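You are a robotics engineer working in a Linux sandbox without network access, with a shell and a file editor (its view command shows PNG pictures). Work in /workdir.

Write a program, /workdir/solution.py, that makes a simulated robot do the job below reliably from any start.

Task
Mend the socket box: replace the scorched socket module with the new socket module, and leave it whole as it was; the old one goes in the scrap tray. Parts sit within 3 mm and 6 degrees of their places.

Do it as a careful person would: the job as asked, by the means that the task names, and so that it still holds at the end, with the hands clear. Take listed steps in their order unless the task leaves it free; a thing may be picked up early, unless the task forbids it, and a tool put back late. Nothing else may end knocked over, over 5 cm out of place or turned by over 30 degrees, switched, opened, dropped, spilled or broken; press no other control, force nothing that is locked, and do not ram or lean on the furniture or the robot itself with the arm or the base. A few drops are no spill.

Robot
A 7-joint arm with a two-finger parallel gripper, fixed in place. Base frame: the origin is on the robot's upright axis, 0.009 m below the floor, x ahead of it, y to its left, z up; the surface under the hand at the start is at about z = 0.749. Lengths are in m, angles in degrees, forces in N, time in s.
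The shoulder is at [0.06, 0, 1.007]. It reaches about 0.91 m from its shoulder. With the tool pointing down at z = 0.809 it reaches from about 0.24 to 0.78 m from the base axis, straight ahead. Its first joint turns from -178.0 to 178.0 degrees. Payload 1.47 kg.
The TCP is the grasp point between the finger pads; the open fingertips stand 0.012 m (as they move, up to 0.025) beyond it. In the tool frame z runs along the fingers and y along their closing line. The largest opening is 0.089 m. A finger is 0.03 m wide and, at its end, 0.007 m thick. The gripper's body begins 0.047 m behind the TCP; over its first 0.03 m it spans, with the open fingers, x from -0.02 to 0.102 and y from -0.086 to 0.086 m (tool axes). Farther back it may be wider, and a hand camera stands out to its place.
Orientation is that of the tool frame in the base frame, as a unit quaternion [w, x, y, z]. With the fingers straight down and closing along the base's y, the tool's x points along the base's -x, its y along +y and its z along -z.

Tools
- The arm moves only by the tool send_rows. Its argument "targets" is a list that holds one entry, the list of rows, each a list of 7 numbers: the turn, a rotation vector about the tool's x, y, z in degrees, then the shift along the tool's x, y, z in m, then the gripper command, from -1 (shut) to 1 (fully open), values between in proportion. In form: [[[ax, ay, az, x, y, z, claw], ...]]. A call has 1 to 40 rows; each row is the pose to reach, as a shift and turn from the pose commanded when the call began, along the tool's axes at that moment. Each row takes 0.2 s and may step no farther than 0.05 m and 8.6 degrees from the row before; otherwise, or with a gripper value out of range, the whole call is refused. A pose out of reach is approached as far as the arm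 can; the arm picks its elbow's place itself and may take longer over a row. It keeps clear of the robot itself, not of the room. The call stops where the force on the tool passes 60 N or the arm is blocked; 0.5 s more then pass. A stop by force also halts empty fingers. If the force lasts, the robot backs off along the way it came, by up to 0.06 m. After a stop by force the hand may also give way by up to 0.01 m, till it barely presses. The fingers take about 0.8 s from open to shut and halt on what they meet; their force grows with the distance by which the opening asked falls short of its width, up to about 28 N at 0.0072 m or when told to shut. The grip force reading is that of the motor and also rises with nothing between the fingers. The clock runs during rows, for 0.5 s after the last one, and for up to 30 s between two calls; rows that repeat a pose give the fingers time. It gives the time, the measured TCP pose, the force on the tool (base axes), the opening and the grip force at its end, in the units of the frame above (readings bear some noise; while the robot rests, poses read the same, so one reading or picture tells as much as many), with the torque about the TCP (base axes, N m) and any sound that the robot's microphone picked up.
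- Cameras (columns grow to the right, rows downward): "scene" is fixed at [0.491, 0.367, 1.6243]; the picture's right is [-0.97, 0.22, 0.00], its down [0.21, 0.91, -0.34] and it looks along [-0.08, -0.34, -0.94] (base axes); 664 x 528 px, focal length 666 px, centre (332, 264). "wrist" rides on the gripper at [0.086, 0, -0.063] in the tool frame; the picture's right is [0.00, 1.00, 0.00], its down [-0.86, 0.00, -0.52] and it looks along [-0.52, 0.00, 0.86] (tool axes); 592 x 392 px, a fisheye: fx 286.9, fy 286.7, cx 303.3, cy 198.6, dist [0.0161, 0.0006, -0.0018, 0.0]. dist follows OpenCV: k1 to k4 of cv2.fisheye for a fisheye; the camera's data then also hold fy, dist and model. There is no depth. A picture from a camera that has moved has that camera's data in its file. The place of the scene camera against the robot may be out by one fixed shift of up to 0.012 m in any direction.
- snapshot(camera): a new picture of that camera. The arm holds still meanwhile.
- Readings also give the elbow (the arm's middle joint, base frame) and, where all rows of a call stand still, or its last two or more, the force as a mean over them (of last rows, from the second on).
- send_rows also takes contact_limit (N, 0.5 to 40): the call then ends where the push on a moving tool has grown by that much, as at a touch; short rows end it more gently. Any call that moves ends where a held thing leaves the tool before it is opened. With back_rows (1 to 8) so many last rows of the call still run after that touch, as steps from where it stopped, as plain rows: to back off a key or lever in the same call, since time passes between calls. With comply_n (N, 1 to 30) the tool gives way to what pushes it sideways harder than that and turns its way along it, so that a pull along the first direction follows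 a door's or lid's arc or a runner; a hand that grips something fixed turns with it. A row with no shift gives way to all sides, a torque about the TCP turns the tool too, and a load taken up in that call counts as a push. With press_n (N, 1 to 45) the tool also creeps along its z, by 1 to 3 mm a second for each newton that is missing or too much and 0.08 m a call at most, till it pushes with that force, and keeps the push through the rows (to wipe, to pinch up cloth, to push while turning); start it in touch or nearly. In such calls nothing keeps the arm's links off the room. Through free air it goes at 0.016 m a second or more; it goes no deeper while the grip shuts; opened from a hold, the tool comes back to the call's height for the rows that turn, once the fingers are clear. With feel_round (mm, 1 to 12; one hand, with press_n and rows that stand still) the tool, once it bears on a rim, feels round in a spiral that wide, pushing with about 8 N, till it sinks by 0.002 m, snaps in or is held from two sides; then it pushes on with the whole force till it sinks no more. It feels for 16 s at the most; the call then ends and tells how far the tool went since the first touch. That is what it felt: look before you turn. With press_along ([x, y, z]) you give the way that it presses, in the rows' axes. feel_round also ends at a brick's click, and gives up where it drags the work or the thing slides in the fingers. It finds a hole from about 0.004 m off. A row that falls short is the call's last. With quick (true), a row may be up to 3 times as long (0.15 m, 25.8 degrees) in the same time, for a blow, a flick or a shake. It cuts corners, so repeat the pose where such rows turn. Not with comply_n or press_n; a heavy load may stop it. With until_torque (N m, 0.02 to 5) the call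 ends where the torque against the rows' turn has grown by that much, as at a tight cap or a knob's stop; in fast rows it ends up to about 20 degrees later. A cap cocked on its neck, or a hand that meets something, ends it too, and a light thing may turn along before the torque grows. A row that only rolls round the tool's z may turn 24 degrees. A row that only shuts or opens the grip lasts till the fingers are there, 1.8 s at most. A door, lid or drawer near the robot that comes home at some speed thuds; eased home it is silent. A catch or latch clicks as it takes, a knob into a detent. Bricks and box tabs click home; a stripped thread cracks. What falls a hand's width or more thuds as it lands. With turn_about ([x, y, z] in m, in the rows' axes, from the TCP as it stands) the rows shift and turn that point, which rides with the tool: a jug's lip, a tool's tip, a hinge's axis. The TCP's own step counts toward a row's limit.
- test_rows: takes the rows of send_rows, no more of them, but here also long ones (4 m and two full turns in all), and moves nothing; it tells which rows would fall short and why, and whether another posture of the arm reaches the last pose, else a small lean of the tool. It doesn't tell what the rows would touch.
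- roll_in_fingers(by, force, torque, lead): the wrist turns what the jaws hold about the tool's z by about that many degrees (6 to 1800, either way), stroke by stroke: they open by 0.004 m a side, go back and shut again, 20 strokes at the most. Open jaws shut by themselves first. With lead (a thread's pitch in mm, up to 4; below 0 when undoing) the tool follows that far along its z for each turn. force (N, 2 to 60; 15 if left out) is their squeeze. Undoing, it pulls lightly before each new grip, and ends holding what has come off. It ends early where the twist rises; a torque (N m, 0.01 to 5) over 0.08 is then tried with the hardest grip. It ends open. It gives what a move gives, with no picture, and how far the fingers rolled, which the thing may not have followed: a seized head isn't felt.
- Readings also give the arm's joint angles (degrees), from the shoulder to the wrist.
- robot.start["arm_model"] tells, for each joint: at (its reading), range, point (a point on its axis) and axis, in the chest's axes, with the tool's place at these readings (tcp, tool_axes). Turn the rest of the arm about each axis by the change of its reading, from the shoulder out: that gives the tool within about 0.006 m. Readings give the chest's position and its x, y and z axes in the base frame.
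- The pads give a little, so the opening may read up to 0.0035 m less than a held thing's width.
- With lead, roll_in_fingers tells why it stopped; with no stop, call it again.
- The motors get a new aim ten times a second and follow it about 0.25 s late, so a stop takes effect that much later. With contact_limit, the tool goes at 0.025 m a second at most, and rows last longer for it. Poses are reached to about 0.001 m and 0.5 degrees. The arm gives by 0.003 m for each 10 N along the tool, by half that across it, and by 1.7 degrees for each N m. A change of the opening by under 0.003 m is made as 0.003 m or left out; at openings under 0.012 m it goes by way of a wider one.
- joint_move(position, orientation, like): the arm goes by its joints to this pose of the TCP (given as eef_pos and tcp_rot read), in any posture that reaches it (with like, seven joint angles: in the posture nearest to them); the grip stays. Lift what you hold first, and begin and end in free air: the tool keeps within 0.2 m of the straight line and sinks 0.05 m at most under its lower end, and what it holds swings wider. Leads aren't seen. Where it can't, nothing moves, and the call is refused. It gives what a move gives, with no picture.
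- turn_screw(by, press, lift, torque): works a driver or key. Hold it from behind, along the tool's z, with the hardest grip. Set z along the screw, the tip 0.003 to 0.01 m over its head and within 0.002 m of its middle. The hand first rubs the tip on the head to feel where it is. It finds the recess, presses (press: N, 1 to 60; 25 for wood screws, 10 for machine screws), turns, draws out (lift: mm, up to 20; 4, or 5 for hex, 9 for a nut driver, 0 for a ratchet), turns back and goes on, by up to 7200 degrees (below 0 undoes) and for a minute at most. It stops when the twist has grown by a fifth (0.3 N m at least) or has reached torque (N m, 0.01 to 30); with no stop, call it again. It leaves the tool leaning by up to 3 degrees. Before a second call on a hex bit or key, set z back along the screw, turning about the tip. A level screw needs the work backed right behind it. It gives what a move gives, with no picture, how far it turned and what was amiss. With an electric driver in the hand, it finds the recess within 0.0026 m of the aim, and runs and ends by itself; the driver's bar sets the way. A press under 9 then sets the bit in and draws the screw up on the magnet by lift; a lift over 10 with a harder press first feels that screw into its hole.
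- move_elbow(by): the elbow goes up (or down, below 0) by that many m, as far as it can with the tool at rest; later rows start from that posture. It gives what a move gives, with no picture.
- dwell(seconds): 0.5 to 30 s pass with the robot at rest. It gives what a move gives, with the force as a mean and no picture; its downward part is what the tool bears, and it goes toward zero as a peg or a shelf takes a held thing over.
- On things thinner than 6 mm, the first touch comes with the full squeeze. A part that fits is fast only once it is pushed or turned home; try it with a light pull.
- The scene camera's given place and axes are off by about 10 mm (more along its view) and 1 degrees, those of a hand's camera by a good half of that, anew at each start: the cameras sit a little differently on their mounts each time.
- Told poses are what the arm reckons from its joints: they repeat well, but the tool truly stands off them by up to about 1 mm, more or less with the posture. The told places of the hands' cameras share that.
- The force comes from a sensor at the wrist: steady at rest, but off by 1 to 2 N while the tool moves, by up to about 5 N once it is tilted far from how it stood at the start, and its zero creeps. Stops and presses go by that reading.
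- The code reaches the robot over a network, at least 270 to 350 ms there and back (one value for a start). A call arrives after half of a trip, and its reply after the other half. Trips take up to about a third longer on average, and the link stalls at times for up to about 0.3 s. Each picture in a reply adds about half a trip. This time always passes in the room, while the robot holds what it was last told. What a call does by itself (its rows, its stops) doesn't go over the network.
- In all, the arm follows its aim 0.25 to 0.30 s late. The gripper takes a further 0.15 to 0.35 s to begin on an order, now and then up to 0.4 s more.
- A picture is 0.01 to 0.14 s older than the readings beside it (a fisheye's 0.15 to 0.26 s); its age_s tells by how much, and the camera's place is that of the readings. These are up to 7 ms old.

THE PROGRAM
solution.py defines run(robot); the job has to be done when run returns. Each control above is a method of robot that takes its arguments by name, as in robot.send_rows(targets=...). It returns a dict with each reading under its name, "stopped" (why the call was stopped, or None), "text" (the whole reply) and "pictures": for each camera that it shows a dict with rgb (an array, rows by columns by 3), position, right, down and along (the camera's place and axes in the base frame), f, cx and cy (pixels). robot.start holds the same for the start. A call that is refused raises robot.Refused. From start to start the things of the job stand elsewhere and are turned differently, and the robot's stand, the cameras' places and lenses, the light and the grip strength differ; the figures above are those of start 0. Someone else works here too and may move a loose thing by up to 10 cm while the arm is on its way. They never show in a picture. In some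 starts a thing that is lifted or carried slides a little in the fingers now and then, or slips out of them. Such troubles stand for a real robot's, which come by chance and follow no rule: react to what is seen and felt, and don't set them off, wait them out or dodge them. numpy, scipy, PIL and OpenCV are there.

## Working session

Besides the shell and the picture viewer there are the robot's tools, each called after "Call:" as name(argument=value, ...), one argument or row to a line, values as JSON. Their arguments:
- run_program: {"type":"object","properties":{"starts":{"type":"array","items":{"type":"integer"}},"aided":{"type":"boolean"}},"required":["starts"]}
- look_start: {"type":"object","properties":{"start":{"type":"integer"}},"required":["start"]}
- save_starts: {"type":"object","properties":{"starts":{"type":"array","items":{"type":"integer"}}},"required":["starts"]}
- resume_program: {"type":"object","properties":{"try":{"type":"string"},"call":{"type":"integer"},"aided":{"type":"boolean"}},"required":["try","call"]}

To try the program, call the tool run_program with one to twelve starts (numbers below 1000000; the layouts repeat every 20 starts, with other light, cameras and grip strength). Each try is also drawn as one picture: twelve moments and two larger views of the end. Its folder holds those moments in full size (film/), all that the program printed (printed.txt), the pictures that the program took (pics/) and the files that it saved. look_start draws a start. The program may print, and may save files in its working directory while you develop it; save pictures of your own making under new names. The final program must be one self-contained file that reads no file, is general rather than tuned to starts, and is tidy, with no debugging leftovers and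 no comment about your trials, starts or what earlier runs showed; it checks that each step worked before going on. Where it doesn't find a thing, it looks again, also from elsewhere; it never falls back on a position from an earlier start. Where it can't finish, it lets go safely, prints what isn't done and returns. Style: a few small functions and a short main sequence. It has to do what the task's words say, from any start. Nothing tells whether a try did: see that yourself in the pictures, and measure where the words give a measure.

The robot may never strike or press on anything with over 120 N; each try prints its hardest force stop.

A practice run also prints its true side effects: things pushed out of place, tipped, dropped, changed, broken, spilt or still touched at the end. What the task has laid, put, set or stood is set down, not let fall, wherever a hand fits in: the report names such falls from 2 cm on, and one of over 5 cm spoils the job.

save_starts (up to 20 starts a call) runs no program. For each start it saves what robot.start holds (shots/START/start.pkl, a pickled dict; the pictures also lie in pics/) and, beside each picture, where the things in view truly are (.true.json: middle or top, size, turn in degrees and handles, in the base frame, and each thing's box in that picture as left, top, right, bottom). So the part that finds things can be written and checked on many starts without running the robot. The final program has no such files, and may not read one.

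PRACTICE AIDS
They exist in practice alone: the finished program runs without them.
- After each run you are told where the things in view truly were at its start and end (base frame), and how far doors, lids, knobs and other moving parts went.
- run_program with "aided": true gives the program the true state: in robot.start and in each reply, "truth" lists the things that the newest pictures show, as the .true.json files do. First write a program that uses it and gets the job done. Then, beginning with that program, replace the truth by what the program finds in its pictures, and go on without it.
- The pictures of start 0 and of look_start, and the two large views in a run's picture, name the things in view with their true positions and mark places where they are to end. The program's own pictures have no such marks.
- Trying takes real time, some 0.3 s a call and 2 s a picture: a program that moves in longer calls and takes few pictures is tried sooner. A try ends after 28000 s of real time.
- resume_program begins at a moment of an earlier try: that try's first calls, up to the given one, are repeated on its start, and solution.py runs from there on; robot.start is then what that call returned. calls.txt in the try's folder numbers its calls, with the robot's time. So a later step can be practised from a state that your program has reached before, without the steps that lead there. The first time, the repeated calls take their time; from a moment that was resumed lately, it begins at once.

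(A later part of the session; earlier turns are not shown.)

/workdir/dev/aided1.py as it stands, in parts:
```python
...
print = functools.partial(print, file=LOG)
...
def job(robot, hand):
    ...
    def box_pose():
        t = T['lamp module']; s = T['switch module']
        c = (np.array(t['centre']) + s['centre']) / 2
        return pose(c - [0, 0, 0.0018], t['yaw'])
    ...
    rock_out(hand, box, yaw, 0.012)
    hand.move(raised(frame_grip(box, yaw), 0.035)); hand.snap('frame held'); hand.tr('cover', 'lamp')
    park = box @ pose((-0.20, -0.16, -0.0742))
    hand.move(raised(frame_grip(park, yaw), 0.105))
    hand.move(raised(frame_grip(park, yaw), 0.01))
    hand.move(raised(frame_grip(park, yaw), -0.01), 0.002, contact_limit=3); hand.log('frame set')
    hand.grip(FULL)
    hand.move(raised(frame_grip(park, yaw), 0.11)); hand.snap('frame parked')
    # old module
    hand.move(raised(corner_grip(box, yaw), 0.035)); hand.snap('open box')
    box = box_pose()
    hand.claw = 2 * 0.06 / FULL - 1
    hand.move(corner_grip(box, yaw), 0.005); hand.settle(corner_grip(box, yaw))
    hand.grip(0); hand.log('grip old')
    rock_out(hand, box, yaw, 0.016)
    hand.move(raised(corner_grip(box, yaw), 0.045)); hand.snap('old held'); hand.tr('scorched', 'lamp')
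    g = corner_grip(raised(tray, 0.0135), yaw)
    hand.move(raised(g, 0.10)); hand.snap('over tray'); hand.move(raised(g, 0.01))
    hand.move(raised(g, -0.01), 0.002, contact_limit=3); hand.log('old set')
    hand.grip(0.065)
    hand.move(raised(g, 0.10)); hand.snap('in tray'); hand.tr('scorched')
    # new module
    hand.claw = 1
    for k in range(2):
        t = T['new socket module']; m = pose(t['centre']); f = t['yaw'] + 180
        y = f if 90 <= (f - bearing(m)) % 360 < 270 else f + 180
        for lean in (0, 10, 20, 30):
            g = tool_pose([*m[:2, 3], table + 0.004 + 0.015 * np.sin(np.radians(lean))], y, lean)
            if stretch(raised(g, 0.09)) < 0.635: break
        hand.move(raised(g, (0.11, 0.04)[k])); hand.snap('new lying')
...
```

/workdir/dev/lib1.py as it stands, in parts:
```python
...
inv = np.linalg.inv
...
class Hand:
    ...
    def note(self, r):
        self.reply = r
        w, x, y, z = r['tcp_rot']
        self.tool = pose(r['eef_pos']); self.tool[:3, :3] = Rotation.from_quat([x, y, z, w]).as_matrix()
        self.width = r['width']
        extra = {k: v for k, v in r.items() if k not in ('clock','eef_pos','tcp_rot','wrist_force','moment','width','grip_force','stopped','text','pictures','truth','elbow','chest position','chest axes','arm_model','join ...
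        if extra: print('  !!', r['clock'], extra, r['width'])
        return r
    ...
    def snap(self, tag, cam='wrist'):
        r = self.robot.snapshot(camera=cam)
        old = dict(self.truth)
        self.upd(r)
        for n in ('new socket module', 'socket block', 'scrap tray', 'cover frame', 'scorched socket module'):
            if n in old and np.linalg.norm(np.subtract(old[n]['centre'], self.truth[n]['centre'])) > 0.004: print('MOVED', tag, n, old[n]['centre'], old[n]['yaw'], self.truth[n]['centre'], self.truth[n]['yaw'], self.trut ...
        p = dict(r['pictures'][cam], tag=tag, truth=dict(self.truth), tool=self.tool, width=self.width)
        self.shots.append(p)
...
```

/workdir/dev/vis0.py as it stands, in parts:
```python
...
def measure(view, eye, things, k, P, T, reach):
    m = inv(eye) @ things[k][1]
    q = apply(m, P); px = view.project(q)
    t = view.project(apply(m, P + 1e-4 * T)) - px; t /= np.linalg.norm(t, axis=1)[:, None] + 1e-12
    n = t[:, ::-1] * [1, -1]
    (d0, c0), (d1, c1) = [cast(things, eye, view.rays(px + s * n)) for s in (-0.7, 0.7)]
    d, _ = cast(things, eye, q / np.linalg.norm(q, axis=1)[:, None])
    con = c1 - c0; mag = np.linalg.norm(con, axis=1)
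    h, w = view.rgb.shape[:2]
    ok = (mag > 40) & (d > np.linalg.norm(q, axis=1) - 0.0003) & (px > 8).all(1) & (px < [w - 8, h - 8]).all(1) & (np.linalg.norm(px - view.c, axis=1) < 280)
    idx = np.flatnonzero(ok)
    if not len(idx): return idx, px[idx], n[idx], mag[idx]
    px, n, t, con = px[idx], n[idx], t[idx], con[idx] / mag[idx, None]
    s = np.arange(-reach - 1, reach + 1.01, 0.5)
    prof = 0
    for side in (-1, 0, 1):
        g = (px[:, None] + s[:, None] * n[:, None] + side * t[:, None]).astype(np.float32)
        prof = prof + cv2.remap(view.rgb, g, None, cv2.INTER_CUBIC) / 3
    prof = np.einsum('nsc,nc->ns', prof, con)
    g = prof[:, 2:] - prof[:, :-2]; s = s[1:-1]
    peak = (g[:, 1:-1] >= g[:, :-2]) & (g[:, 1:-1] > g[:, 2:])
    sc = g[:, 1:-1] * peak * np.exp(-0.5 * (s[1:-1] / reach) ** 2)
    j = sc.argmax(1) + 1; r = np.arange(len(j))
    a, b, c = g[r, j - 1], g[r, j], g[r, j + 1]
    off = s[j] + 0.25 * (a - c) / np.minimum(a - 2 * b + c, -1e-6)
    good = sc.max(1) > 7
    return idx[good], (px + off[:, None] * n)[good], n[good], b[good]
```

```bash
cd /workdir && cat > dev/p1.py <<'E'
"""Replace the scorched module of a socket box with the new one.

Each thing is modelled as a few coloured blocks. It is found by sliding drawings of it over a
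picture and placed exactly by fitting its edges. Poses are 4 x 4 matrices in the base frame,
lengths are in m and angles in degrees. The box's origin is the seat of its middle module, with x
toward the lamp; the frame and the modules have their origins there when they are home.
"""
from collections import namedtuple
from itertools import product

import cv2
import numpy as np
from numpy.linalg import inv, norm
from scipy.optimize import least_squares
from scipy.spatial.transform import Rotation


class Trouble(Exception):
    """A step did not go as planned."""


# ---------------------------------------------------------------- poses

UP = np.array([0.0, 0.0, 1.0])


def rigid(at, rotation):
    m = np.eye(4)
    m[:3, :3], m[:3, 3] = rotation.as_matrix(), at
    return m


def pose(at=(0, 0, 0), yaw=0.0, pitch=0.0, roll=0.0):
    return rigid(at, Rotation.from_euler("ZYX", [yaw, pitch, roll], degrees=True))


def twist(step):
    return rigid(step[:3], Rotation.from_rotvec(step[3:], degrees=True))


def turn_of(m):
    return Rotation.from_matrix(m[:3, :3]).as_rotvec(degrees=True)


def yaw_of(m):
    return np.degrees(np.arctan2(-m[0, 1], m[1, 1]))


def raised(m, height):
    return pose(height * UP) @ m


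def apply(m, points):
    return points @ m[:3, :3].T + m[:3, 3]


def unit(v):
    return v / (norm(v, axis=-1, keepdims=True) + 1e-12)


def grid(middle, radius, cell):
    """A level square of points."""
    steps = cell * np.arange(-round(radius / cell), round(radius / cell) + 1)
    return middle + np.stack(np.meshgrid(steps, steps, [0.0]), -1)[:, :, 0]


# ---------------------------------------------------------------- shapes

Solid = namedtuple("Solid", "low high colour disc")
WHITE, DARK, GREY, BLACK = (220, 222, 220), (55, 57, 62), (145, 152, 160), (40, 40, 40)
WOOD, RED, GREEN, TAN = (125, 88, 60), (195, 50, 55), (55, 175, 70), (165, 130, 80)
BENCH = (115, 150, 115)


def solid(colour, half_x, half_y, bottom, top, x=0, y=0, disc=False):
    """A block or a flat disc, given in mm."""
    low, high = np.array([[x - half_x, y - half_y, bottom], [x + half_x, y + half_y, top]]) / 1000
    return Solid(low, high, np.array(colour, float), disc)


def module(colour, x=0):
    return [solid(DARK, 11.25, 20, -13.5, 0, x), solid(colour, 12.75, 24, 0, 10.5, x),
            solid(colour, 12.75, 21, 10.5, 17, x)]


def walls(colour, half_x, half_y, thick_x, thick_y, bottom, top):
    x, y = half_x - thick_x / 2, half_y - thick_y / 2
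    return ([solid(colour, thick_x / 2, half_y, bottom, top, s * x, 0) for s in (-1, 1)]
            + [solid(colour, half_x, thick_y / 2, bottom, top, 0, s * y) for s in (-1, 1)])


SHAPES = {
    "box": [solid(WOOD, 125, 70, -74.2, -30), solid(GREY, 49.5, 26.5, -30, 0),
            *module(WHITE, -26.5)[1:], solid(RED, 9.15, 16.8, 17, 17.2, -26.5),
            *module(WHITE, 26.5)[1:], solid(GREEN, 7.5, 7.5, 17, 17.2, 26.5, disc=True)],
    "tray": [solid(RED, 47.5, 65, 0, 4), *walls(RED, 47.5, 65, 3, 3, 4, 25)],
    "frame": walls(WHITE, 52, 30, 12, 8.5, 11.5, 15) + walls(WHITE, 52, 30, 2.5, 2.5, 0, 11.5),
    "old module": module(TAN) + [solid(DARK, 9, 9, 17, 17.2, disc=True)],
    "new module": module(WHITE),
}
FIXTURES = ("box", "tray")
FACES = [pose(), pose(pitch=90), pose(roll=90), pose(pitch=180), pose(pitch=-90), pose(roll=-90)]


def tip_reach(width):
    """How far the fingertips stand beyond the TCP at an opening."""
    return np.sqrt(0.055 ** 2 - (width / 2 - 0.00893) ** 2) - 0.03004


def fingers(width):
    tip = 1000 * tip_reach(width)
    return [solid(BLACK, half, out / 2, tip - 90, tip - back, 0, side * (500 * width + out / 2))
            for side in (-1, 1) for half, out, back in ((15, 8, 0), (16, 14, 15), (17, 40, 33))]


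def bounds(shape):
    return np.min([s.low for s in shape], 0), np.max([s.high for s in shape], 0)


def footing(shape, at):
    """The frame under a thing's middle, z along its most upright axis, and its size along that."""
    low, high = bounds(shape)
    face = max(FACES, key=lambda f: (at @ f)[2, 2])
    size = (high - low) @ np.abs(face[:3, :3])
    return at @ pose((low + high) / 2) @ face @ pose(-size[2] / 2 * UP), size


def stood(shape, turned, spot):
    """The pose of a thing that is turned like this and stands on the spot."""
    return pose(spot - footing(shape, turned)[0][:3, 3]) @ turned


def outline(shape):
    """Points along a shape's edges, and the edges' directions there."""
    points, ways = [], []
    for s in shape:
        size = s.high - s.low
        if s.disc:
            ring = np.exp(2j * np.pi * np.arange(20) / 20)
            marks = [([0.5 + r.real / 2, 0.5 + r.imag / 2, 1], [-r.imag, r.real, 0]) for r in ring]
        else:
            marks = [(np.insert(corner, axis, part), np.eye(3)[axis])
                     for axis in range(3) for corner in product((0.0, 1.0), repeat=2)
                     for part in np.linspace(0.1, 0.9, min(int(size[axis] / 0.002), 24))]
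        points += [s.low + size * part for part, _ in marks]
        ways += [way for _, way in marks]
    return np.array(points), np.array(ways)


def cast(things, origin, rays):
    """The distance and colour of what each ray meets first; things are (shape, pose) pairs."""
    depth, colour = np.full(len(rays), np.inf), np.tile(np.float32(BENCH), (len(rays), 1))
    for shape, at in things:
        start, way = apply(inv(at), origin), rays @ at[:3, :3] + 1e-12
        slowness = np.ascontiguousarray(1 / way.T)
        for s in shape:
            a, b = (s.low - start)[:, None] * slowness, (s.high - start)[:, None] * slowness
            near = np.minimum(a, b)
            entry = near.max(0)
            hit = (0 < entry) & (entry < np.maximum(a, b).min(0)) & (entry < depth)
            if s.disc:
                off = start + entry[:, None] * way - (s.low + s.high) / 2
                hit &= 2 * norm(off, axis=1) < s.high[0] - s.low[0]
            depth[hit] = entry[hit]
            colour[hit] = s.colour * (0.65 + 0.35 * np.abs(at[2, near[:, hit].argmax(0), None]))
    return depth, colour


# ---------------------------------------------------------------- seeing

Edges = namedtuple("Edges", "view points pixels normals share")
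RESTING = np.array([0.02, 0.02, 0.001, 0.3, 0.3, 20])   # expected error of a guess, as in twist()
PROPPED = np.array([0.02, 0.02, 0.015, 10, 10, 20])
PINCHED = np.array([0.003, 0.002, 0.005, 0.5, 2, 1])
MOUNTED = np.array([0.006, 0.006, 0.006, 0.7, 0.7, 0.7])


class View:
    """A picture with its camera's lens and place."""

    def __init__(self, picture, mount):
        self.rgb = cv2.GaussianBlur(np.float32(picture["rgb"]), (0, 0), 0.6)
        axes = np.column_stack([picture[key] for key in ("right", "down", "along")])
        self.told = rigid(picture["position"], Rotation.from_matrix(axes))
        self.camera = self.told @ mount
        self.eye = self.camera[:3, 3]
        self.focal = np.array([picture["f"], picture.get("fy", picture["f"])])
        self.centre = np.array([picture["cx"], picture["cy"]])
        self.angles = np.linspace(0, 1.5, 1500)
        self.radii = np.tan(self.angles)
        if "dist" in picture:
            self.radii = self.angles * np.polyval([*picture["dist"][::-1], 1], self.angles ** 2)

    def project(self, points, camera=None):
        q = apply(inv(self.camera if camera is None else camera), points)
        angle = np.arctan2(norm(q[..., :2], axis=-1), q[..., 2])
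        radius = np.interp(angle, self.angles, self.radii)[..., None]
        return unit(q[..., :2]) * radius * self.focal + self.centre

    def colours(self, pixels):
        return cv2.remap(self.rgb, np.float32(pixels), None, cv2.INTER_CUBIC)

    def shows(self, things, points):
        """Which points are in the picture and not hidden."""
        pixels, rays = self.project(points), points - self.eye
        inside = ((pixels > 8) & (pixels + 8 < self.rgb.shape[1::-1])).all(1)
        inside &= unit(rays) @ self.camera[:3, 2] > 0.55
        return inside & (cast(things, self.eye, unit(rays))[0] > norm(rays, axis=1) - 0.0001)

    def draw(self, things, points):
        rays = unit(points.reshape(-1, 3) - self.eye)
        return cast(things, self.eye, rays)[1].reshape(points.shape)

    def edges(self, shape, at, others, reach):
        """Seek each visible edge point within so many pixels of where it is expected."""
        things = others + [(shape, at)]
        points, ways = outline(shape)
        world = apply(at, points)
        aside = 0.0025 * np.cross(unit(np.cross(unit(np.cross(world - self.eye, ways @ at[:3, :3].T)), unit(world - self.eye))), world - self.eye)
        contrast = self.draw(things, world + aside) - self.draw(things, world - aside)
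        seen = self.shows(things, world) & (norm(contrast, axis=1) > 40)
        if seen.sum() < 20:
            return Edges(self, points[:0], np.zeros((0, 2)), np.zeros((0, 2)), 0.0)
        pixels = self.project(world[seen])
        normals = unit(self.project((world + aside)[seen]) - pixels)
        offsets, found = self.steps(pixels, normals, unit(contrast[seen]), reach)
        pixels += offsets[:, None] * normals
        return Edges(self, points[seen][found], pixels[found], normals[found], found.mean())

    def steps(self, pixels, normals, contrast, reach):
        """Where along each normal the colour steps as expected, and whether it does at all."""
        offsets = np.arange(-reach - 1, reach + 1.1, 0.5)
        lines = pixels[:, None] + offsets[:, None] * normals[:, None]
        along = normals[:, None, ::-1] * [1, -1]
        strips = np.mean([self.colours(lines + side * along) for side in (-1, 0, 1)], 0)
        slope = np.einsum("nsc,nc->ns", strips[:, 2:] - strips[:, :-2], contrast)
        before, here, after, offsets = slope[:, :-2], slope[:, 1:-1], slope[:, 2:], offsets[2:-2]
        merit = here * ((here >= before) & (here > after)) * np.exp(-0.5 * (offsets / reach) ** 2)
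        exact = offsets + 0.25 * (before - after) / np.minimum(before - 2 * here + after, -1e-6)
        return exact[np.arange(len(merit)), merit.argmax(1)], merit.max(1) > 6


def adjust(sightings, place, unknowns, spread):
    """The unknowns for which place(view, unknowns) -> (thing, camera) best explains the edges."""
    def misses(x):
        result = [x]
        for e in sightings:
            at, camera = place(e.view, x)
            off = ((e.view.project(apply(at, e.points), camera) - e.pixels) * e.normals).sum(1)
            result.append(np.sign(off) * np.sqrt(np.log1p((off / spread) ** 2) * 60 * spread / max(len(off), 1)))
        return np.concatenate(result)
    return least_squares(misses, unknowns, method="lm", xtol=1e-3, ftol=1e-4).x


def fit(view, shape, guess, others, play):
    """Refine a guessed pose by the picture's edges. Gives how well it then fits, and the pose."""
    foot, size = footing(shape, guess)
    pivot = foot @ pose(size[2] * UP)
    rest = inv(pivot) @ guess

    def place(view, x):
        return pivot @ twist(x * play) @ rest, view.camera
    x, at = np.zeros(6), guess
    for reach in (10, 7, 4, 3, 2):
        x = adjust([view.edges(shape, at, others, reach)], place, x, reach / 4)
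        at = place(view, x)[0]
    return likeness(view, shape, at, others) * view.edges(shape, at, others, 1).share, at


def likeness(view, shape, at, others):
    """The correlation between picture and drawing on a thing and just around it."""
    low, high = bounds(shape)
    points = apply(at, np.random.default_rng(0).uniform(low - 0.006, high + 0.006, (1500, 3)))
    points = points[view.shows(others, points)][None]
    if points.size < 900:
        return 0.0
    seen, drawn = view.colours(view.project(points)), view.draw(others + [(shape, at)], points)
    return float(np.vdot(*(unit((c - c.mean(1)).ravel()) for c in (seen, drawn))))


def match(view, shape, faces, spot, radius, count):
    """Slide drawings of a thing standing on a spot over the picture; gives the best poses."""
    low, high = bounds(shape)
    half = 0.55 * norm(high - low)
    cell, middle = min(half / 18, 0.005), spot + 0.7 * (high - low)[2] * UP
    picture = view.colours(view.project(grid(middle, radius + half, cell)))
    patch, hits = grid(middle, half, cell), []
    for face in faces:
        poses = [stood(shape, pose(yaw=yaw) @ face, spot) for yaw in range(0, 360, 12)]
        scores = np.array([cv2.matchTemplate(picture, view.draw([(shape, at)], patch),
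                                             cv2.TM_CCOEFF_NORMED) for at in poses])
        best, mid = scores.max(0), scores.shape[1] // 2
        for i, j in np.argwhere((best == cv2.dilate(best, np.ones((19, 19)))) & (best > 0.25)):
            shift = pose(((j - mid) * cell, (i - mid) * cell, 0))
            hits.append((best[i, j], shift @ poses[scores[:, i, j].argmax()]))
    return [at for _, at in sorted(hits, key=lambda hit: -hit[0])[:count]]
E
python3 - <<'E'
import re
s=open('/workdir/dev/p1.py').read()
old=[l for l in s.splitlines() if l.strip().startswith('aside =')][0]
new='''        sight = world - self.eye
        aside = 0.0025 * norm(sight, axis=1)[:, None] * unit(np.cross(sight, ways @ at[:3, :3].T))'''
open('/workdir/dev/p1.py','w').write(s.replace(old,new))
E
cat > dev/t1.py <<'E'
import sys,pickle,json,glob,time; sys.path.insert(0,'dev')
from p1 import *
def truth(s):
    T={}
    for f in glob.glob(f'shots/{s}/**/*.true.json',recursive=True):
        j=json.load(open(f)); j=j if isinstance(j,list) else j.get('things',j)
        for t in j: T[t['name']]=t
    return T
shape=SHAPES['box']+SHAPES['frame']+SHAPES['old module']
for s in range(20):
    st=pickle.load(open(f'shots/{s}/start.pkl','rb')); T=truth(s)['cover frame']
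    for cam in ('scene','wrist'):
        t=time.time(); v=View(st['pictures'][cam],np.eye(4)); out=[]
        for h in match(v,shape,FACES[:1],np.array([*v.eye[:2],0.745]),0.8,3):
            g=match(v,shape,FACES[:1],footing(shape,h)[0][:3,3],0.04,1)
            if not g: continue
            sc,at=fit(v,shape,g[0],[],PROPPED)
            out.append('%.2f/%.2f d%s y%.0f'%(sc,likeness(v,shape,at,[]),np.round((at[:3,3]-T['centre']+[0,0,.0075])*1000).astype(int).tolist(),(yaw_of(at)-T['yaw']+180)%360-180))
        print(s,cam,'%.1fs'%(time.time()-t),' | '.join(out))
E
OMP_NUM_THREADS=1 python3 dev/t1.py
```

```text
0 scene 1.1s 0.69/0.72 d[0, -1, -2] y-1
0 wrist 1.0s 0.76/0.80 d[3, -1, -6] y-0
1 scene 1.0s 0.69/0.75 d[11, 15, 19] y-0
1 wrist 0.7s 
2 scene 1.0s 0.69/0.73 d[-5, -2, 17] y0
2 wrist 1.0s 0.68/0.74 d[6, 2, -5] y0
3 scene 1.0s 0.64/0.75 d[5, 9, 16] y1
3 wrist 1.0s 0.74/0.81 d[-4, 1, -1] y0
4 scene 1.0s 0.59/0.69 d[-16, 18, 1] y1
4 wrist 1.0s 0.71/0.80 d[-3, -4, 9] y-0
5 scene 1.0s 0.67/0.73 d[11, -12, 21] y-0
5 wrist 1.0s 0.66/0.73 d[8, 6, -3] y0
6 scene 1.0s 0.66/0.68 d[6, 9, 1] y-0
6 wrist 0.7s 
7 scene 1.3s 0.69/0.77 d[15, -14, 9] y-0 | 0.08/0.47 d[-433, 86, 16] y-5
7 wrist 1.0s 0.74/0.83 d[4, 0, 1] y-0
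8 scene 1.1s 0.72/0.77 d[-21, 0, 16] y1
8 wrist 1.0s 0.67/0.84 d[6, -9, -5] y-0
9 scene 1.3s 0.64/0.71 d[1, -6, 13] y-1 | 0.01/0.09 d[15, 208, 51] y-174
9 wrist 1.0s 0.75/0.80 d[-1, 1, 3] y0
10 scene 1.0s 0.66/0.73 d[2, -11, 22] y-1
10 wrist 1.0s 0.66/0.80 d[-5, 9, -13] y-0
11 scene 1.0s 0.70/0.76 d[13, 18, 23] y0
11 wrist 1.0s 0.75/0.80 d[-3, -7, 4] y-0
12 scene 1.0s 0.65/0.68 d[-12, 16, 17] y1
12 wrist 0.7s 
13 scene 1.0s 0.60/0.69 d[2, -3, 7] y-0
13 wrist 1.0s 0.77/0.85 d[0, 0, -6] y-0
14 scene 1.1s 0.68/0.73 d[-10, 2, 4] y0
14 wrist 0.7s 
15 scene 1.1s 0.67/0.72 d[13, -10, -2] y-1
15 wrist 1.1s 0.63/0.71 d[-8, 2, 2] y1
16 scene 1.1s 0.47/0.55 d[6, 13, 13] y0
16 wrist 1.1s 0.68/0.78 d[-1, 1, 13] y0
17 scene 1.1s 0.74/0.79 d[0, -11, 3] y0
17 wrist 1.1s 0.70/0.79 d[-7, 6, 2] y0
18 scene 1.1s 0.78/0.83 d[-7, -9, 3] y1
18 wrist 1.1s 0.77/0.83 d[4, 3, -4] y0
19 scene 1.2s 0.73/0.75 d[-21, 3, -4] y-1
19 wrist 1.1s 0.74/0.83 d[-11, 5, -7] y0
```

```bash
cd /workdir && cat > dev/p2.py <<'E'


# ---------------------------------------------------------------- the arm

OPEN = 0.0888
SHOULDER = np.array([0.06, 0.0, 1.007])
BODY = [solid(WHITE, 40, 55, -320, -47), solid(BLACK, 52, 22, -110, -50, 52)]


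def tool_pose(tip, heading, lean=0.0, width=0.048):
    """Fingertips at tip, the camera on the side of heading, the hand leaning that way."""
    return pose(tip, heading, 180 + lean) @ pose(-tip_reach(width) * UP)


def lean_of(tool):
    return np.degrees(np.arctan2(tool[2, 0], -tool[2, 2]))


def bearing(m):
    return np.degrees(np.arctan2(m[1, 3] - SHOULDER[1], m[0, 3] - SHOULDER[0]))


def wrist_turn(tool):
    """The heading, counted from the last joint's stop."""
    return (yaw_of(tool) - bearing(tool)) % 360


def strain(tool):
    """The cost of a pose that comes near the end of the arm's reach or of the wrist's turn."""
    way = tool[:3, 3] - 0.247 * tool[:3, 2] - SHOULDER
    stretch = np.hypot(way @ tool[:3, 2], norm(np.cross(way, tool[:3, 2])) - 0.076)
    worst = max((stretch - 0.6) / 0.042, (abs(wrist_turn(tool) - 180) - 130) / 30, 0)
    return 2 * worst if worst < 1 else np.inf


def line(start, goal, step=0.03):
    """Rows on a straight way that turns round the side which the wrist allows."""
    headings = [bearing(m) + wrist_turn(m) for m in (start, goal)]
    first, last = (pose(yaw=-h) @ pose(-m[:3, 3]) @ m for h, m in zip(headings, (start, goal)))
    way, turn, tilt = (goal - start)[:3, 3], headings[1] - headings[0], turn_of(inv(first) @ last)
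    count = int(max(norm(way) / step, (abs(turn) + norm(tilt)) / 7.5)) + 1
    return [pose(start[:3, 3] + s * way, headings[0] + s * turn) @ first @ twist([0, 0, 0, *s * tilt])
            for s in np.arange(1, count + 1) / count]


def upright(tool):
    """A pose near this one in which the hand can turn freely."""
    at = tool[:3, 3].copy()
    at[:2] = unit(at[:2]) * np.clip(norm(at[:2]), 0.42, 0.6)
    return pose(at, yaw_of(tool), 180)


class Arm:
    """Moves the tool and keeps the latest readings."""

    def __init__(self, robot):
        self.robot, self.opening, self.pinch, self.heard = robot, OPEN, 0.0, ""
        self.note(robot.start)

    def note(self, reply):
        self.tool = rigid(reply["eef_pos"], Rotation.from_quat(np.roll(reply["tcp_rot"], -1)))
        self.width, self.force = reply["width"], np.array(reply["wrist_force"])
        self.heard += str(reply.get("heard", ""))

    def rows(self, poses):
        steps = [inv(self.tool) @ m for m in poses]
        return [np.array([[*turn_of(s), *s[:3, 3], 2 * self.opening / OPEN - 1] for s in steps]).tolist()]

    def send(self, poses, **options):
        """Go through the poses; tells whether the arm was stopped on the way."""
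        reply = self.robot.send_rows(targets=self.rows(poses), **options)
        self.note(reply)
        if self.pinch and (self.width < self.pinch - 0.004 or "left the tool" in reply["text"]):
            self.grip(0.0)
            raise Trouble("a part slipped in the fingers")
        return bool(reply["stopped"])

    def grip(self, opening):
        """Set the opening; pinch is then the width of what is held, or 0."""
        self.opening, self.pinch = opening, 0.0
        self.send([self.tool] * 2)
        if opening == 0 and self.width > 0.004:
            self.pinch = self.width

    def move(self, goal):
        while True:
            path = line(self.tool, goal)
            if "would fall short" in self.robot.test_rows(targets=self.rows(path[:40])):
                raise Trouble("a pose is out of reach")
            if self.send(path[:40]):
                raise Trouble("the arm met something")
            if len(path) <= 40:
                return

    def swing(self, goal):
        """Go to a pose high over the bench by the joints, ending with the elbow up."""
        turn = np.roll(Rotation.from_matrix(goal[:3, :3]).as_quat(), 1)
        like = [float(bearing(goal)), 0, 0, 100, 0, 90, float(180 - wrist_turn(goal))]
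        try:
            self.note(self.robot.joint_move(position=goal[:3, 3].tolist(), orientation=turn.tolist(), like=like))
        except self.robot.Refused as refusal:
            raise Trouble("a pose is out of reach") from refusal

    def feel(self, goal, force=4.0):
        """Go slowly toward a pose; tells whether the tool touched something."""
        return self.send(line(self.tool, goal, 0.003)[:40], contact_limit=force)

    def settle(self, goal):
        """Go slowly to a pose and correct until the fingertips stand exactly over their place."""
        for _ in range(4):
            if self.feel(goal):
                return False
            if norm(((goal - self.tool) @ [0, 0, tip_reach(self.width), 1])[:2]) < 0.0003:
                break
        return True

    def push(self, force, way, poses, **options):
        self.send(poses, press_n=force, press_along=(way @ self.tool[:3, :3]).tolist(), **options)


# ---------------------------------------------------------------- where things are

BENCH_HEIGHT = 0.749   # a first guess for the search; the cameras and a touch give the true one
HOVER = 0.035
SURE, LIKELY = 0.6, 0.4


class Work:
    """Knows where the things are, looks for them, and takes the hand around them."""

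    def __init__(self, robot):
        self.robot, self.arm, self.mount = robot, Arm(robot), np.eye(4)
        self.at, self.seated, self.clutter = {}, {"frame", "old module"}, np.zeros((0, 3))
        self.held = self.hold = None

    def shape(self, name):
        extra = [s for part in sorted(self.seated) for s in SHAPES[part]] if name == "box" else []
        return SHAPES[name] + extra

    def foot(self, name):
        return footing(self.shape(name), self.at[name])[0]

    def standing(self, but=None):
        return [(self.shape(name), at) for name, at in self.at.items() if name not in (but, self.held)]

    def in_hand(self, tool, but=None):
        held = [(SHAPES[self.held], tool @ self.hold)] if self.held not in (None, but) else []
        return [(fingers(self.arm.width), tool)] + held

    def others(self, name):
        return self.standing(name) + self.in_hand(self.arm.tool, name)

    def look(self, camera="wrist"):
        picture = self.robot.snapshot(camera=camera)["pictures"][camera]
        return View(picture, self.mount if camera == "wrist" else np.eye(4))

    def guesses(self, view, name):
        """Sets of poses to try: where the thing was, around there, then all over the picture."""
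        shape, faces = self.shape(name), FACES[:1 if name in FIXTURES else 4]
        if name in self.at:
            yield [self.at[name]]
            yield match(view, shape, faces, self.foot(name)[:3, 3], 0.03, 4)
        bench = self.foot("box")[2, 3] if "box" in self.at else BENCH_HEIGHT
        ground = [([solid(BENCH, 9000, 9000, -1, 0)], pose(bench * UP))] + self.standing(name)
        for hit in match(view, shape, faces[:3], np.array([*view.eye[:2], bench]),
                         0.8 if name == "box" else 0.4, 6):
            foot, size = footing(shape, hit)
            eye = view.eye - 0.7 * size[2] * UP
            ray = unit(foot[:3, 3] - eye)
            yield match(view, shape, faces, eye + ray * cast(ground, eye, ray[None])[0], 0.03, 4)

    def locate(self, view, name):
        """Seek a thing that is not held in one picture; tells whether it is there."""
        shape, others, fits = self.shape(name), self.others(name), [(0.0, None)]
        for guesses in self.guesses(view, name):
            for guess, (play, doubt) in product(guesses, ((RESTING, 0.0), (PROPPED, 0.1))):
                score, at = fit(view, shape, guess, others, play)
                fits.append((score - doubt, at))
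            score, at = max(fits, key=lambda found: found[0])
            if score > SURE:
                break
        if score > LIKELY:
            if name != "box" and name in self.at:
                at = max(at, at @ pose(yaw=180), key=lambda m: np.trace(inv(self.at[name]) @ m))
            self.at[name] = at
        return score > LIKELY
E
cat dev/p1.py dev/p2.py > dev/m.py
cat > dev/t2.py <<'E'
import sys,pickle,json,glob,time; sys.path.insert(0,'dev')
from m import *
import m as M
class R: pass
NAMES={'frame':'cover frame','old module':'scorched socket module','new module':'new socket module','tray':'scrap tray'}
def err(w,name,at,T):
    if name=='box':
        c=(np.array(T['lamp module']['centre'])+T['switch module']['centre'])/2-[0,0,.0018]; y=T['lamp module']['yaw']; p=at[:3,3]; tl=0
    else:
        if NAMES[name] not in T: return '?'
        t=T[NAMES[name]]; c=t['centre']; y=t['yaw']; p=apply(at,np.mean(bounds(SHAPES[name]),0)); tl=t['tilt']
    return 'd%s y%.1f t%.1f'%(np.round((p-c)*1000,1).tolist(),(yaw_of(at)-y+90)%180-90,np.degrees(np.arccos(np.clip(at[2,2],-1,1)))-tl)
def setup(run):
    S=pickle.load(open(f'runs/{run}/shots.pkl','rb')); s=int(run.split('start')[1])
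    r=R(); r.start=pickle.load(open(f'shots/{s}/start.pkl','rb')); w=Work(r)
    def view(i):
        w.arm.tool,w.arm.width=S[i]['tool'],S[i]['width']; return View(S[i],w.mount)
    assert w.locate(View(r.start['pictures']['scene'],np.eye(4)),'box')
    sight=[]
    for i in range(5):
        v=view(i); t=time.time(); ok=w.locate(v,'box')
        sc,at=fit(v,w.shape('box'),w.at['box'],w.others('box'),PROPPED)
        sight.append(v.edges(w.shape('box'),at,w.others('box'),2))
        lev=pose(at[:3,3],yaw_of(at)); play=RESTING*[1,1,20,.3,.3,1]
        place=lambda v,x:(lev@twist(x[:6]*play), v.told@twist(x[6:]*MOUNTED))
        x=adjust(sight,place,np.zeros(12),4); x=adjust(sight,place,x,1)
        w.at['box'],w.mount=lev@twist(x[:6]*play),twist(x[6:]*MOUNTED)
        print(run,i,ok,'%.2f'%sc,err(w,'box',at,S[i]['truth']),'->',err(w,'box',w.at['box'],S[i]['truth']),np.round(x[6:]*MOUNTED*[1e3,1e3,1e3,1,1,1],1),'%.1fs'%(time.time()-t))
    return w,S,view
if __name__=='__main__':
  for run in sys.argv[1:]:
    w,S,view=setup(run)
E
OMP_NUM_THREADS=1 python3 dev/t2.py 013_start{0,1,2,3,4,9,11,12}
```

```text
013_start0 0 True 0.69 d[-0.8, 2.0, -4.4] y0.1 t0.7 -> d[-0.1, 0.1, -4.5] y0.0 t0.0 [-0.2  0.   0.   0.1  0.4  0. ] 0.7s
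013_start0 1 True 0.42 d[1.4, -0.1, -4.2] y-0.1 t0.2 -> d[1.6, -0.3, 0.7] y-0.2 t0.0 [ 0.2  0.3 -5.   0.4  0.4  0.2] 1.5s
013_start0 2 True 0.54 d[-0.9, -0.7, -0.8] y-0.2 t0.1 -> d[-0.0, 0.6, 0.1] y-0.3 t0.0 [-0.6  1.8 -4.8  0.4  0.4  0.3] 2.4s
013_start0 3 False 0.37 d[-0.1, 0.8, -0.0] y-0.3 t0.1 -> d[-0.1, 0.6, 0.1] y-0.5 t0.0 [-0.2  1.9 -4.8  0.4  0.2  0.5] 1.9s
013_start0 4 True 0.61 d[0.5, 0.4, 0.1] y-0.5 t0.2 -> d[0.1, 0.6, -0.0] y-0.3 t0.1 [-0.6  1.6 -4.8  0.4  0.4  0.3] 0.7s
013_start1 0 True 0.76 d[-4.1, 2.3, 4.1] y0.2 t0.4 -> d[-3.4, 1.3, 4.0] y0.2 t0.0 [-0.1 -0.  -0.  -0.   0.3  0. ] 1.2s
013_start1 1 True 0.44 d[-3.5, 0.8, 2.9] y0.1 t0.2 -> d[-1.4, 2.1, 1.8] y0.2 t0.0 [ 0.1 -2.6  1.4 -0.1  0.4  0. ] 1.9s
013_start1 2 True 0.63 d[2.8, 1.5, 1.0] y0.3 t0.3 -> d[0.4, 0.1, 0.3] y0.1 t0.0 [ 3.  -2.1  2.6 -0.   0.3  0.1] 0.7s
013_start1 3 True 0.44 d[0.5, -0.2, -0.4] y0.1 t0.2 -> d[0.5, 0.3, -0.2] y0.3 t0.0 [ 2.3 -2.2  2.9  0.   0.5 -0.1] 2.0s
013_start1 4 True 0.62 d[0.9, -0.2, -0.5] y0.3 t0.2 -> d[0.7, 0.2, -0.1] y0.3 t0.0 [ 2.4 -2.4  2.6  0.   0.5 -0.1] 0.7s
013_start2 0 True 0.70 d[-4.0, -0.5, -5.5] y0.2 t0.2 -> d[-4.4, -0.9, -5.6] y0.2 t0.0 [-0.  -0.  -0.  -0.1  0.1  0. ] 0.7s
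013_start2 1 True 0.50 d[-3.1, -0.4, -7.1] y0.1 t0.2 -> d[-0.4, 0.4, -1.1] y0.2 t0.0 [-0.3 -2.8 -5.8  0.  -0.1 -0.1] 2.4s
013_start2 2 True 0.69 d[-0.3, -0.4, -1.1] y0.1 t0.0 -> d[-0.0, 0.1, -0.9] y0.2 t0.0 [-0.1 -3.3 -6.1 -0.  -0.1 -0.1] 0.7s
013_start2 3 True 0.43 d[-1.1, 0.4, -1.2] y0.3 t0.2 -> d[-0.4, 0.6, 0.4] y0.0 t0.0 [-0.1 -3.1 -7.5 -0.1 -0.2  0.1] 2.5s
013_start2 4 True 0.60 d[-0.2, 0.4, 0.6] y0.0 t0.2 -> d[-0.3, 0.5, 0.3] y0.0 t0.0 [ 0.  -3.1 -7.3 -0.  -0.2  0.1] 2.5s
013_start3 0 True 0.67 d[3.8, -2.2, 5.0] y0.2 t1.0 -> d[1.9, -2.5, 4.8] y0.2 t0.0 [-0.  -0.2 -0.  -0.4  0.1  0. ] 2.6s
013_start3 1 True 0.50 d[1.1, -0.6, 3.7] y0.1 t0.4 -> d[1.7, -0.0, 0.4] y0.7 t0.0 [ 0.2 -1.1  3.5 -0.6 -0.3 -0.6] 2.5s
013_start3 2 True 0.61 d[0.6, -1.1, -1.2] y0.6 t0.4 -> d[0.7, 0.1, -1.1] y0.6 t0.0 [ 0.3  0.1  4.6 -0.6 -0.4 -0.5] 0.7s
013_start3 3 True 0.41 d[-0.3, -0.7, -0.9] y0.4 t0.1 -> d[0.3, -0.5, 0.4] y0.9 t0.1 [-0.3  0.2  3.1 -0.7 -0.  -0.9] 2.6s
013_start3 4 True 0.66 d[0.9, -0.9, 0.5] y0.9 t0.4 -> d[0.5, -0.6, 0.4] y1.2 t0.1 [-1.1  0.2  3.1 -0.6  0.2 -1.1] 0.7s
013_start4 0 True 0.68 d[-0.1, 3.1, 12.1] y-0.4 t0.3 -> d[-0.8, 3.3, 11.9] y-0.4 t0.0 [ 0.  -0.1 -0.  -0.2 -0.  -0. ] 1.2s
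013_start4 1 True 0.46 d[-1.8, 4.0, 11.2] y-0.5 t0.2 -> d[0.5, 3.8, 6.4] y-0.1 t0.0 [ 0.2 -2.1  5.  -0.2 -0.1 -0.4] 2.5s
013_start4 2 True 0.67 d[4.7, -2.3, 5.4] y-0.1 t0.5 -> d[0.2, -0.6, 3.6] y-0.1 t0.0 [ 4.8 -1.   7.6  0.  -0.1 -0.3] 0.7s
013_start4 3 True 0.47 d[1.7, -0.7, 3.2] y-0.2 t0.2 -> d[1.1, 0.2, 0.9] y-0.1 t0.0 [ 3.8 -1.4 10.1  0.2 -0.1 -0.4] 2.6s
013_start4 4 True 0.66 d[1.0, 0.1, 0.8] y-0.2 t0.2 -> d[1.1, 0.2, 0.9] y-0.1 t0.0 [ 3.8 -1.4 10.1  0.2 -0.1 -0.4] 0.7s
013_start9 0 True 0.68 d[0.1, 2.0, 3.4] y0.0 t0.4 -> d[0.8, 1.3, 3.3] y0.0 t0.0 [-0.1  0.1 -0.   0.2  0.1  0. ] 0.7s
013_start9 1 True 0.51 d[0.7, 1.7, 2.9] y0.0 t0.2 -> d[2.2, 1.7, 1.1] y0.2 t0.0 [-0.1 -1.2  1.9  0.2  0.1 -0.2] 2.3s
013_start9 2 True 0.62 d[-0.2, -1.4, -1.1] y0.3 t0.1 -> d[-0.5, 1.5, -0.3] y0.2 t0.0 [ 0.5  1.8  2.9  0.3  0.1 -0.2] 0.7s
013_start9 3 True 0.47 d[-0.2, 0.9, -0.3] y0.1 t0.3 -> d[-0.2, 1.5, -0.8] y0.5 t0.0 [-0.6  1.7  3.4  0.3  0.3 -0.5] 2.5s
013_start9 4 True 0.71 d[-0.2, 1.5, -1.4] y0.5 t0.2 -> d[-0.2, 1.6, -1.0] y0.5 t0.0 [-0.5  1.7  3.4  0.3  0.3 -0.4] 0.7s
013_start11 0 True 0.67 d[-3.1, 4.7, 6.4] y-0.2 t0.4 -> d[-2.3, 4.3, 6.3] y-0.2 t0.0 [-0.1  0.  -0.   0.1  0.2  0. ] 2.6s
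013_start11 1 False 0.39 d[-3.3, 4.4, 5.3] y-0.0 t0.1 -> d[-1.2, 5.8, 1.7] y0.3 t0.0 [ 0.  -2.4  3.9  0.   0.1 -0.3] 1.6s
013_start11 2 True 0.61 d[5.6, 0.2, -0.4] y0.2 t0.2 -> d[-0.5, -0.2, 0.1] y0.2 t0.0 [ 5.1  0.9  5.2  0.1  0.2 -0.3] 1.3s
013_start11 3 True 0.45 d[-0.1, -0.6, 0.2] y0.1 t0.2 -> d[-0.3, -0.1, -0.1] y0.6 t0.0 [ 4.1  0.8  5.3  0.2  0.4 -0.6] 2.7s
013_start11 4 True 0.64 d[0.1, 0.8, -0.0] y0.5 t0.2 -> d[-0.3, 0.2, -0.6] y0.7 t0.0 [ 3.6  0.8  5.9  0.2  0.5 -0.7] 0.8s
013_start12 0 True 0.71 d[-5.0, -3.4, -6.2] y0.5 t0.3 -> d[-4.3, -3.3, -6.2] y0.5 t0.0 [-0.   0.1  0.   0.1  0.1  0. ] 1.2s
013_start12 1 True 0.50 d[-2.9, -2.2, -7.8] y0.5 t0.3 -> d[-0.1, 0.5, -1.2] y0.3 t0.0 [ 0.3 -3.5 -6.3  0.4  0.   0.2] 2.5s
013_start12 2 True 0.61 d[0.0, 0.8, -1.2] y0.5 t0.2 -> d[0.1, 0.9, -1.8] y0.3 t0.0 [ 0.2 -3.7 -5.7  0.5  0.   0.2] 0.7s
013_start12 3 True 0.44 d[-0.8, -0.2, -2.2] y0.3 t0.1 -> d[0.2, 0.1, -0.0] y0.4 t0.0 [ 0.7 -3.5 -7.6  0.4  0.1  0.2] 2.5s
013_start12 4 True 0.64 d[-0.1, 0.1, 0.1] y0.3 t0.0 -> d[0.1, 0.1, 0.0] y0.4 t0.0 [ 0.7 -3.3 -7.6  0.4  0.   0.2] 0.8s
```

```bash
cd /workdir && cat > dev/show.py <<'E'
from m import *
def overlay(view, shape, at, others, rgb, scale=3, crop=(130,70,470,380)):
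    im=cv2.resize(np.ascontiguousarray(rgb[...,::-1]),None,fx=scale,fy=scale,interpolation=cv2.INTER_CUBIC)
    rec={}
    orig=view.steps
    def steps(p,n,c,r):
        o,f=orig(p,n,c,r); rec.update(p=p.copy(),o=o,f=f); return o,f
    view.steps=steps; view.edges(shape,at,others,2); view.steps=orig
    for p,o,f in zip(rec.get('p',[]),rec.get('o',[]),rec.get('f',[])):
        q=(p+0.5)*scale-0.5
        cv2.circle(im,(int(q[0]*16),int(q[1]*16)),20,(0,0,255) if not f else (255,0,0) if abs(o)<0.7 else (0,200,255),-1,cv2.LINE_AA,4)
    x0,y0,x1,y1=[c*scale for c in crop]
    return im[y0:y1,x0:x1]
def sheet(ims,cols,f='v/a.png'):
    while len(ims)%cols: ims.append(ims[0]*0)
    cv2.imwrite(f,np.vstack([np.hstack(ims[i:i+cols]) for i in range(0,len(ims),cols)]))
E
cat > dev/t3.py <<'E'
from t2 import *
from show import *
w,S,view=setup('013_start4'); ims=[]
for i in (1,3,4):
    v=view(i); sc,at=fit(v,w.shape('box'),w.at['box'],w.others('box'),PROPPED)
    ims.append(overlay(v,w.shape('box'),at,w.others('box'),S[i]['rgb']))
w.seated={'old module'}
v=view(7); sc,at=fit(v,w.shape('box'),w.at['box'],w.others('box'),PROPPED); print(sc)
ims.append(overlay(v,w.shape('box'),at,w.others('box'),S[7]['rgb']))
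sheet(ims,2)
E
OMP_NUM_THREADS=1 python3 dev/t3.py | tail -1
```

```text
0.5285229832798646
```

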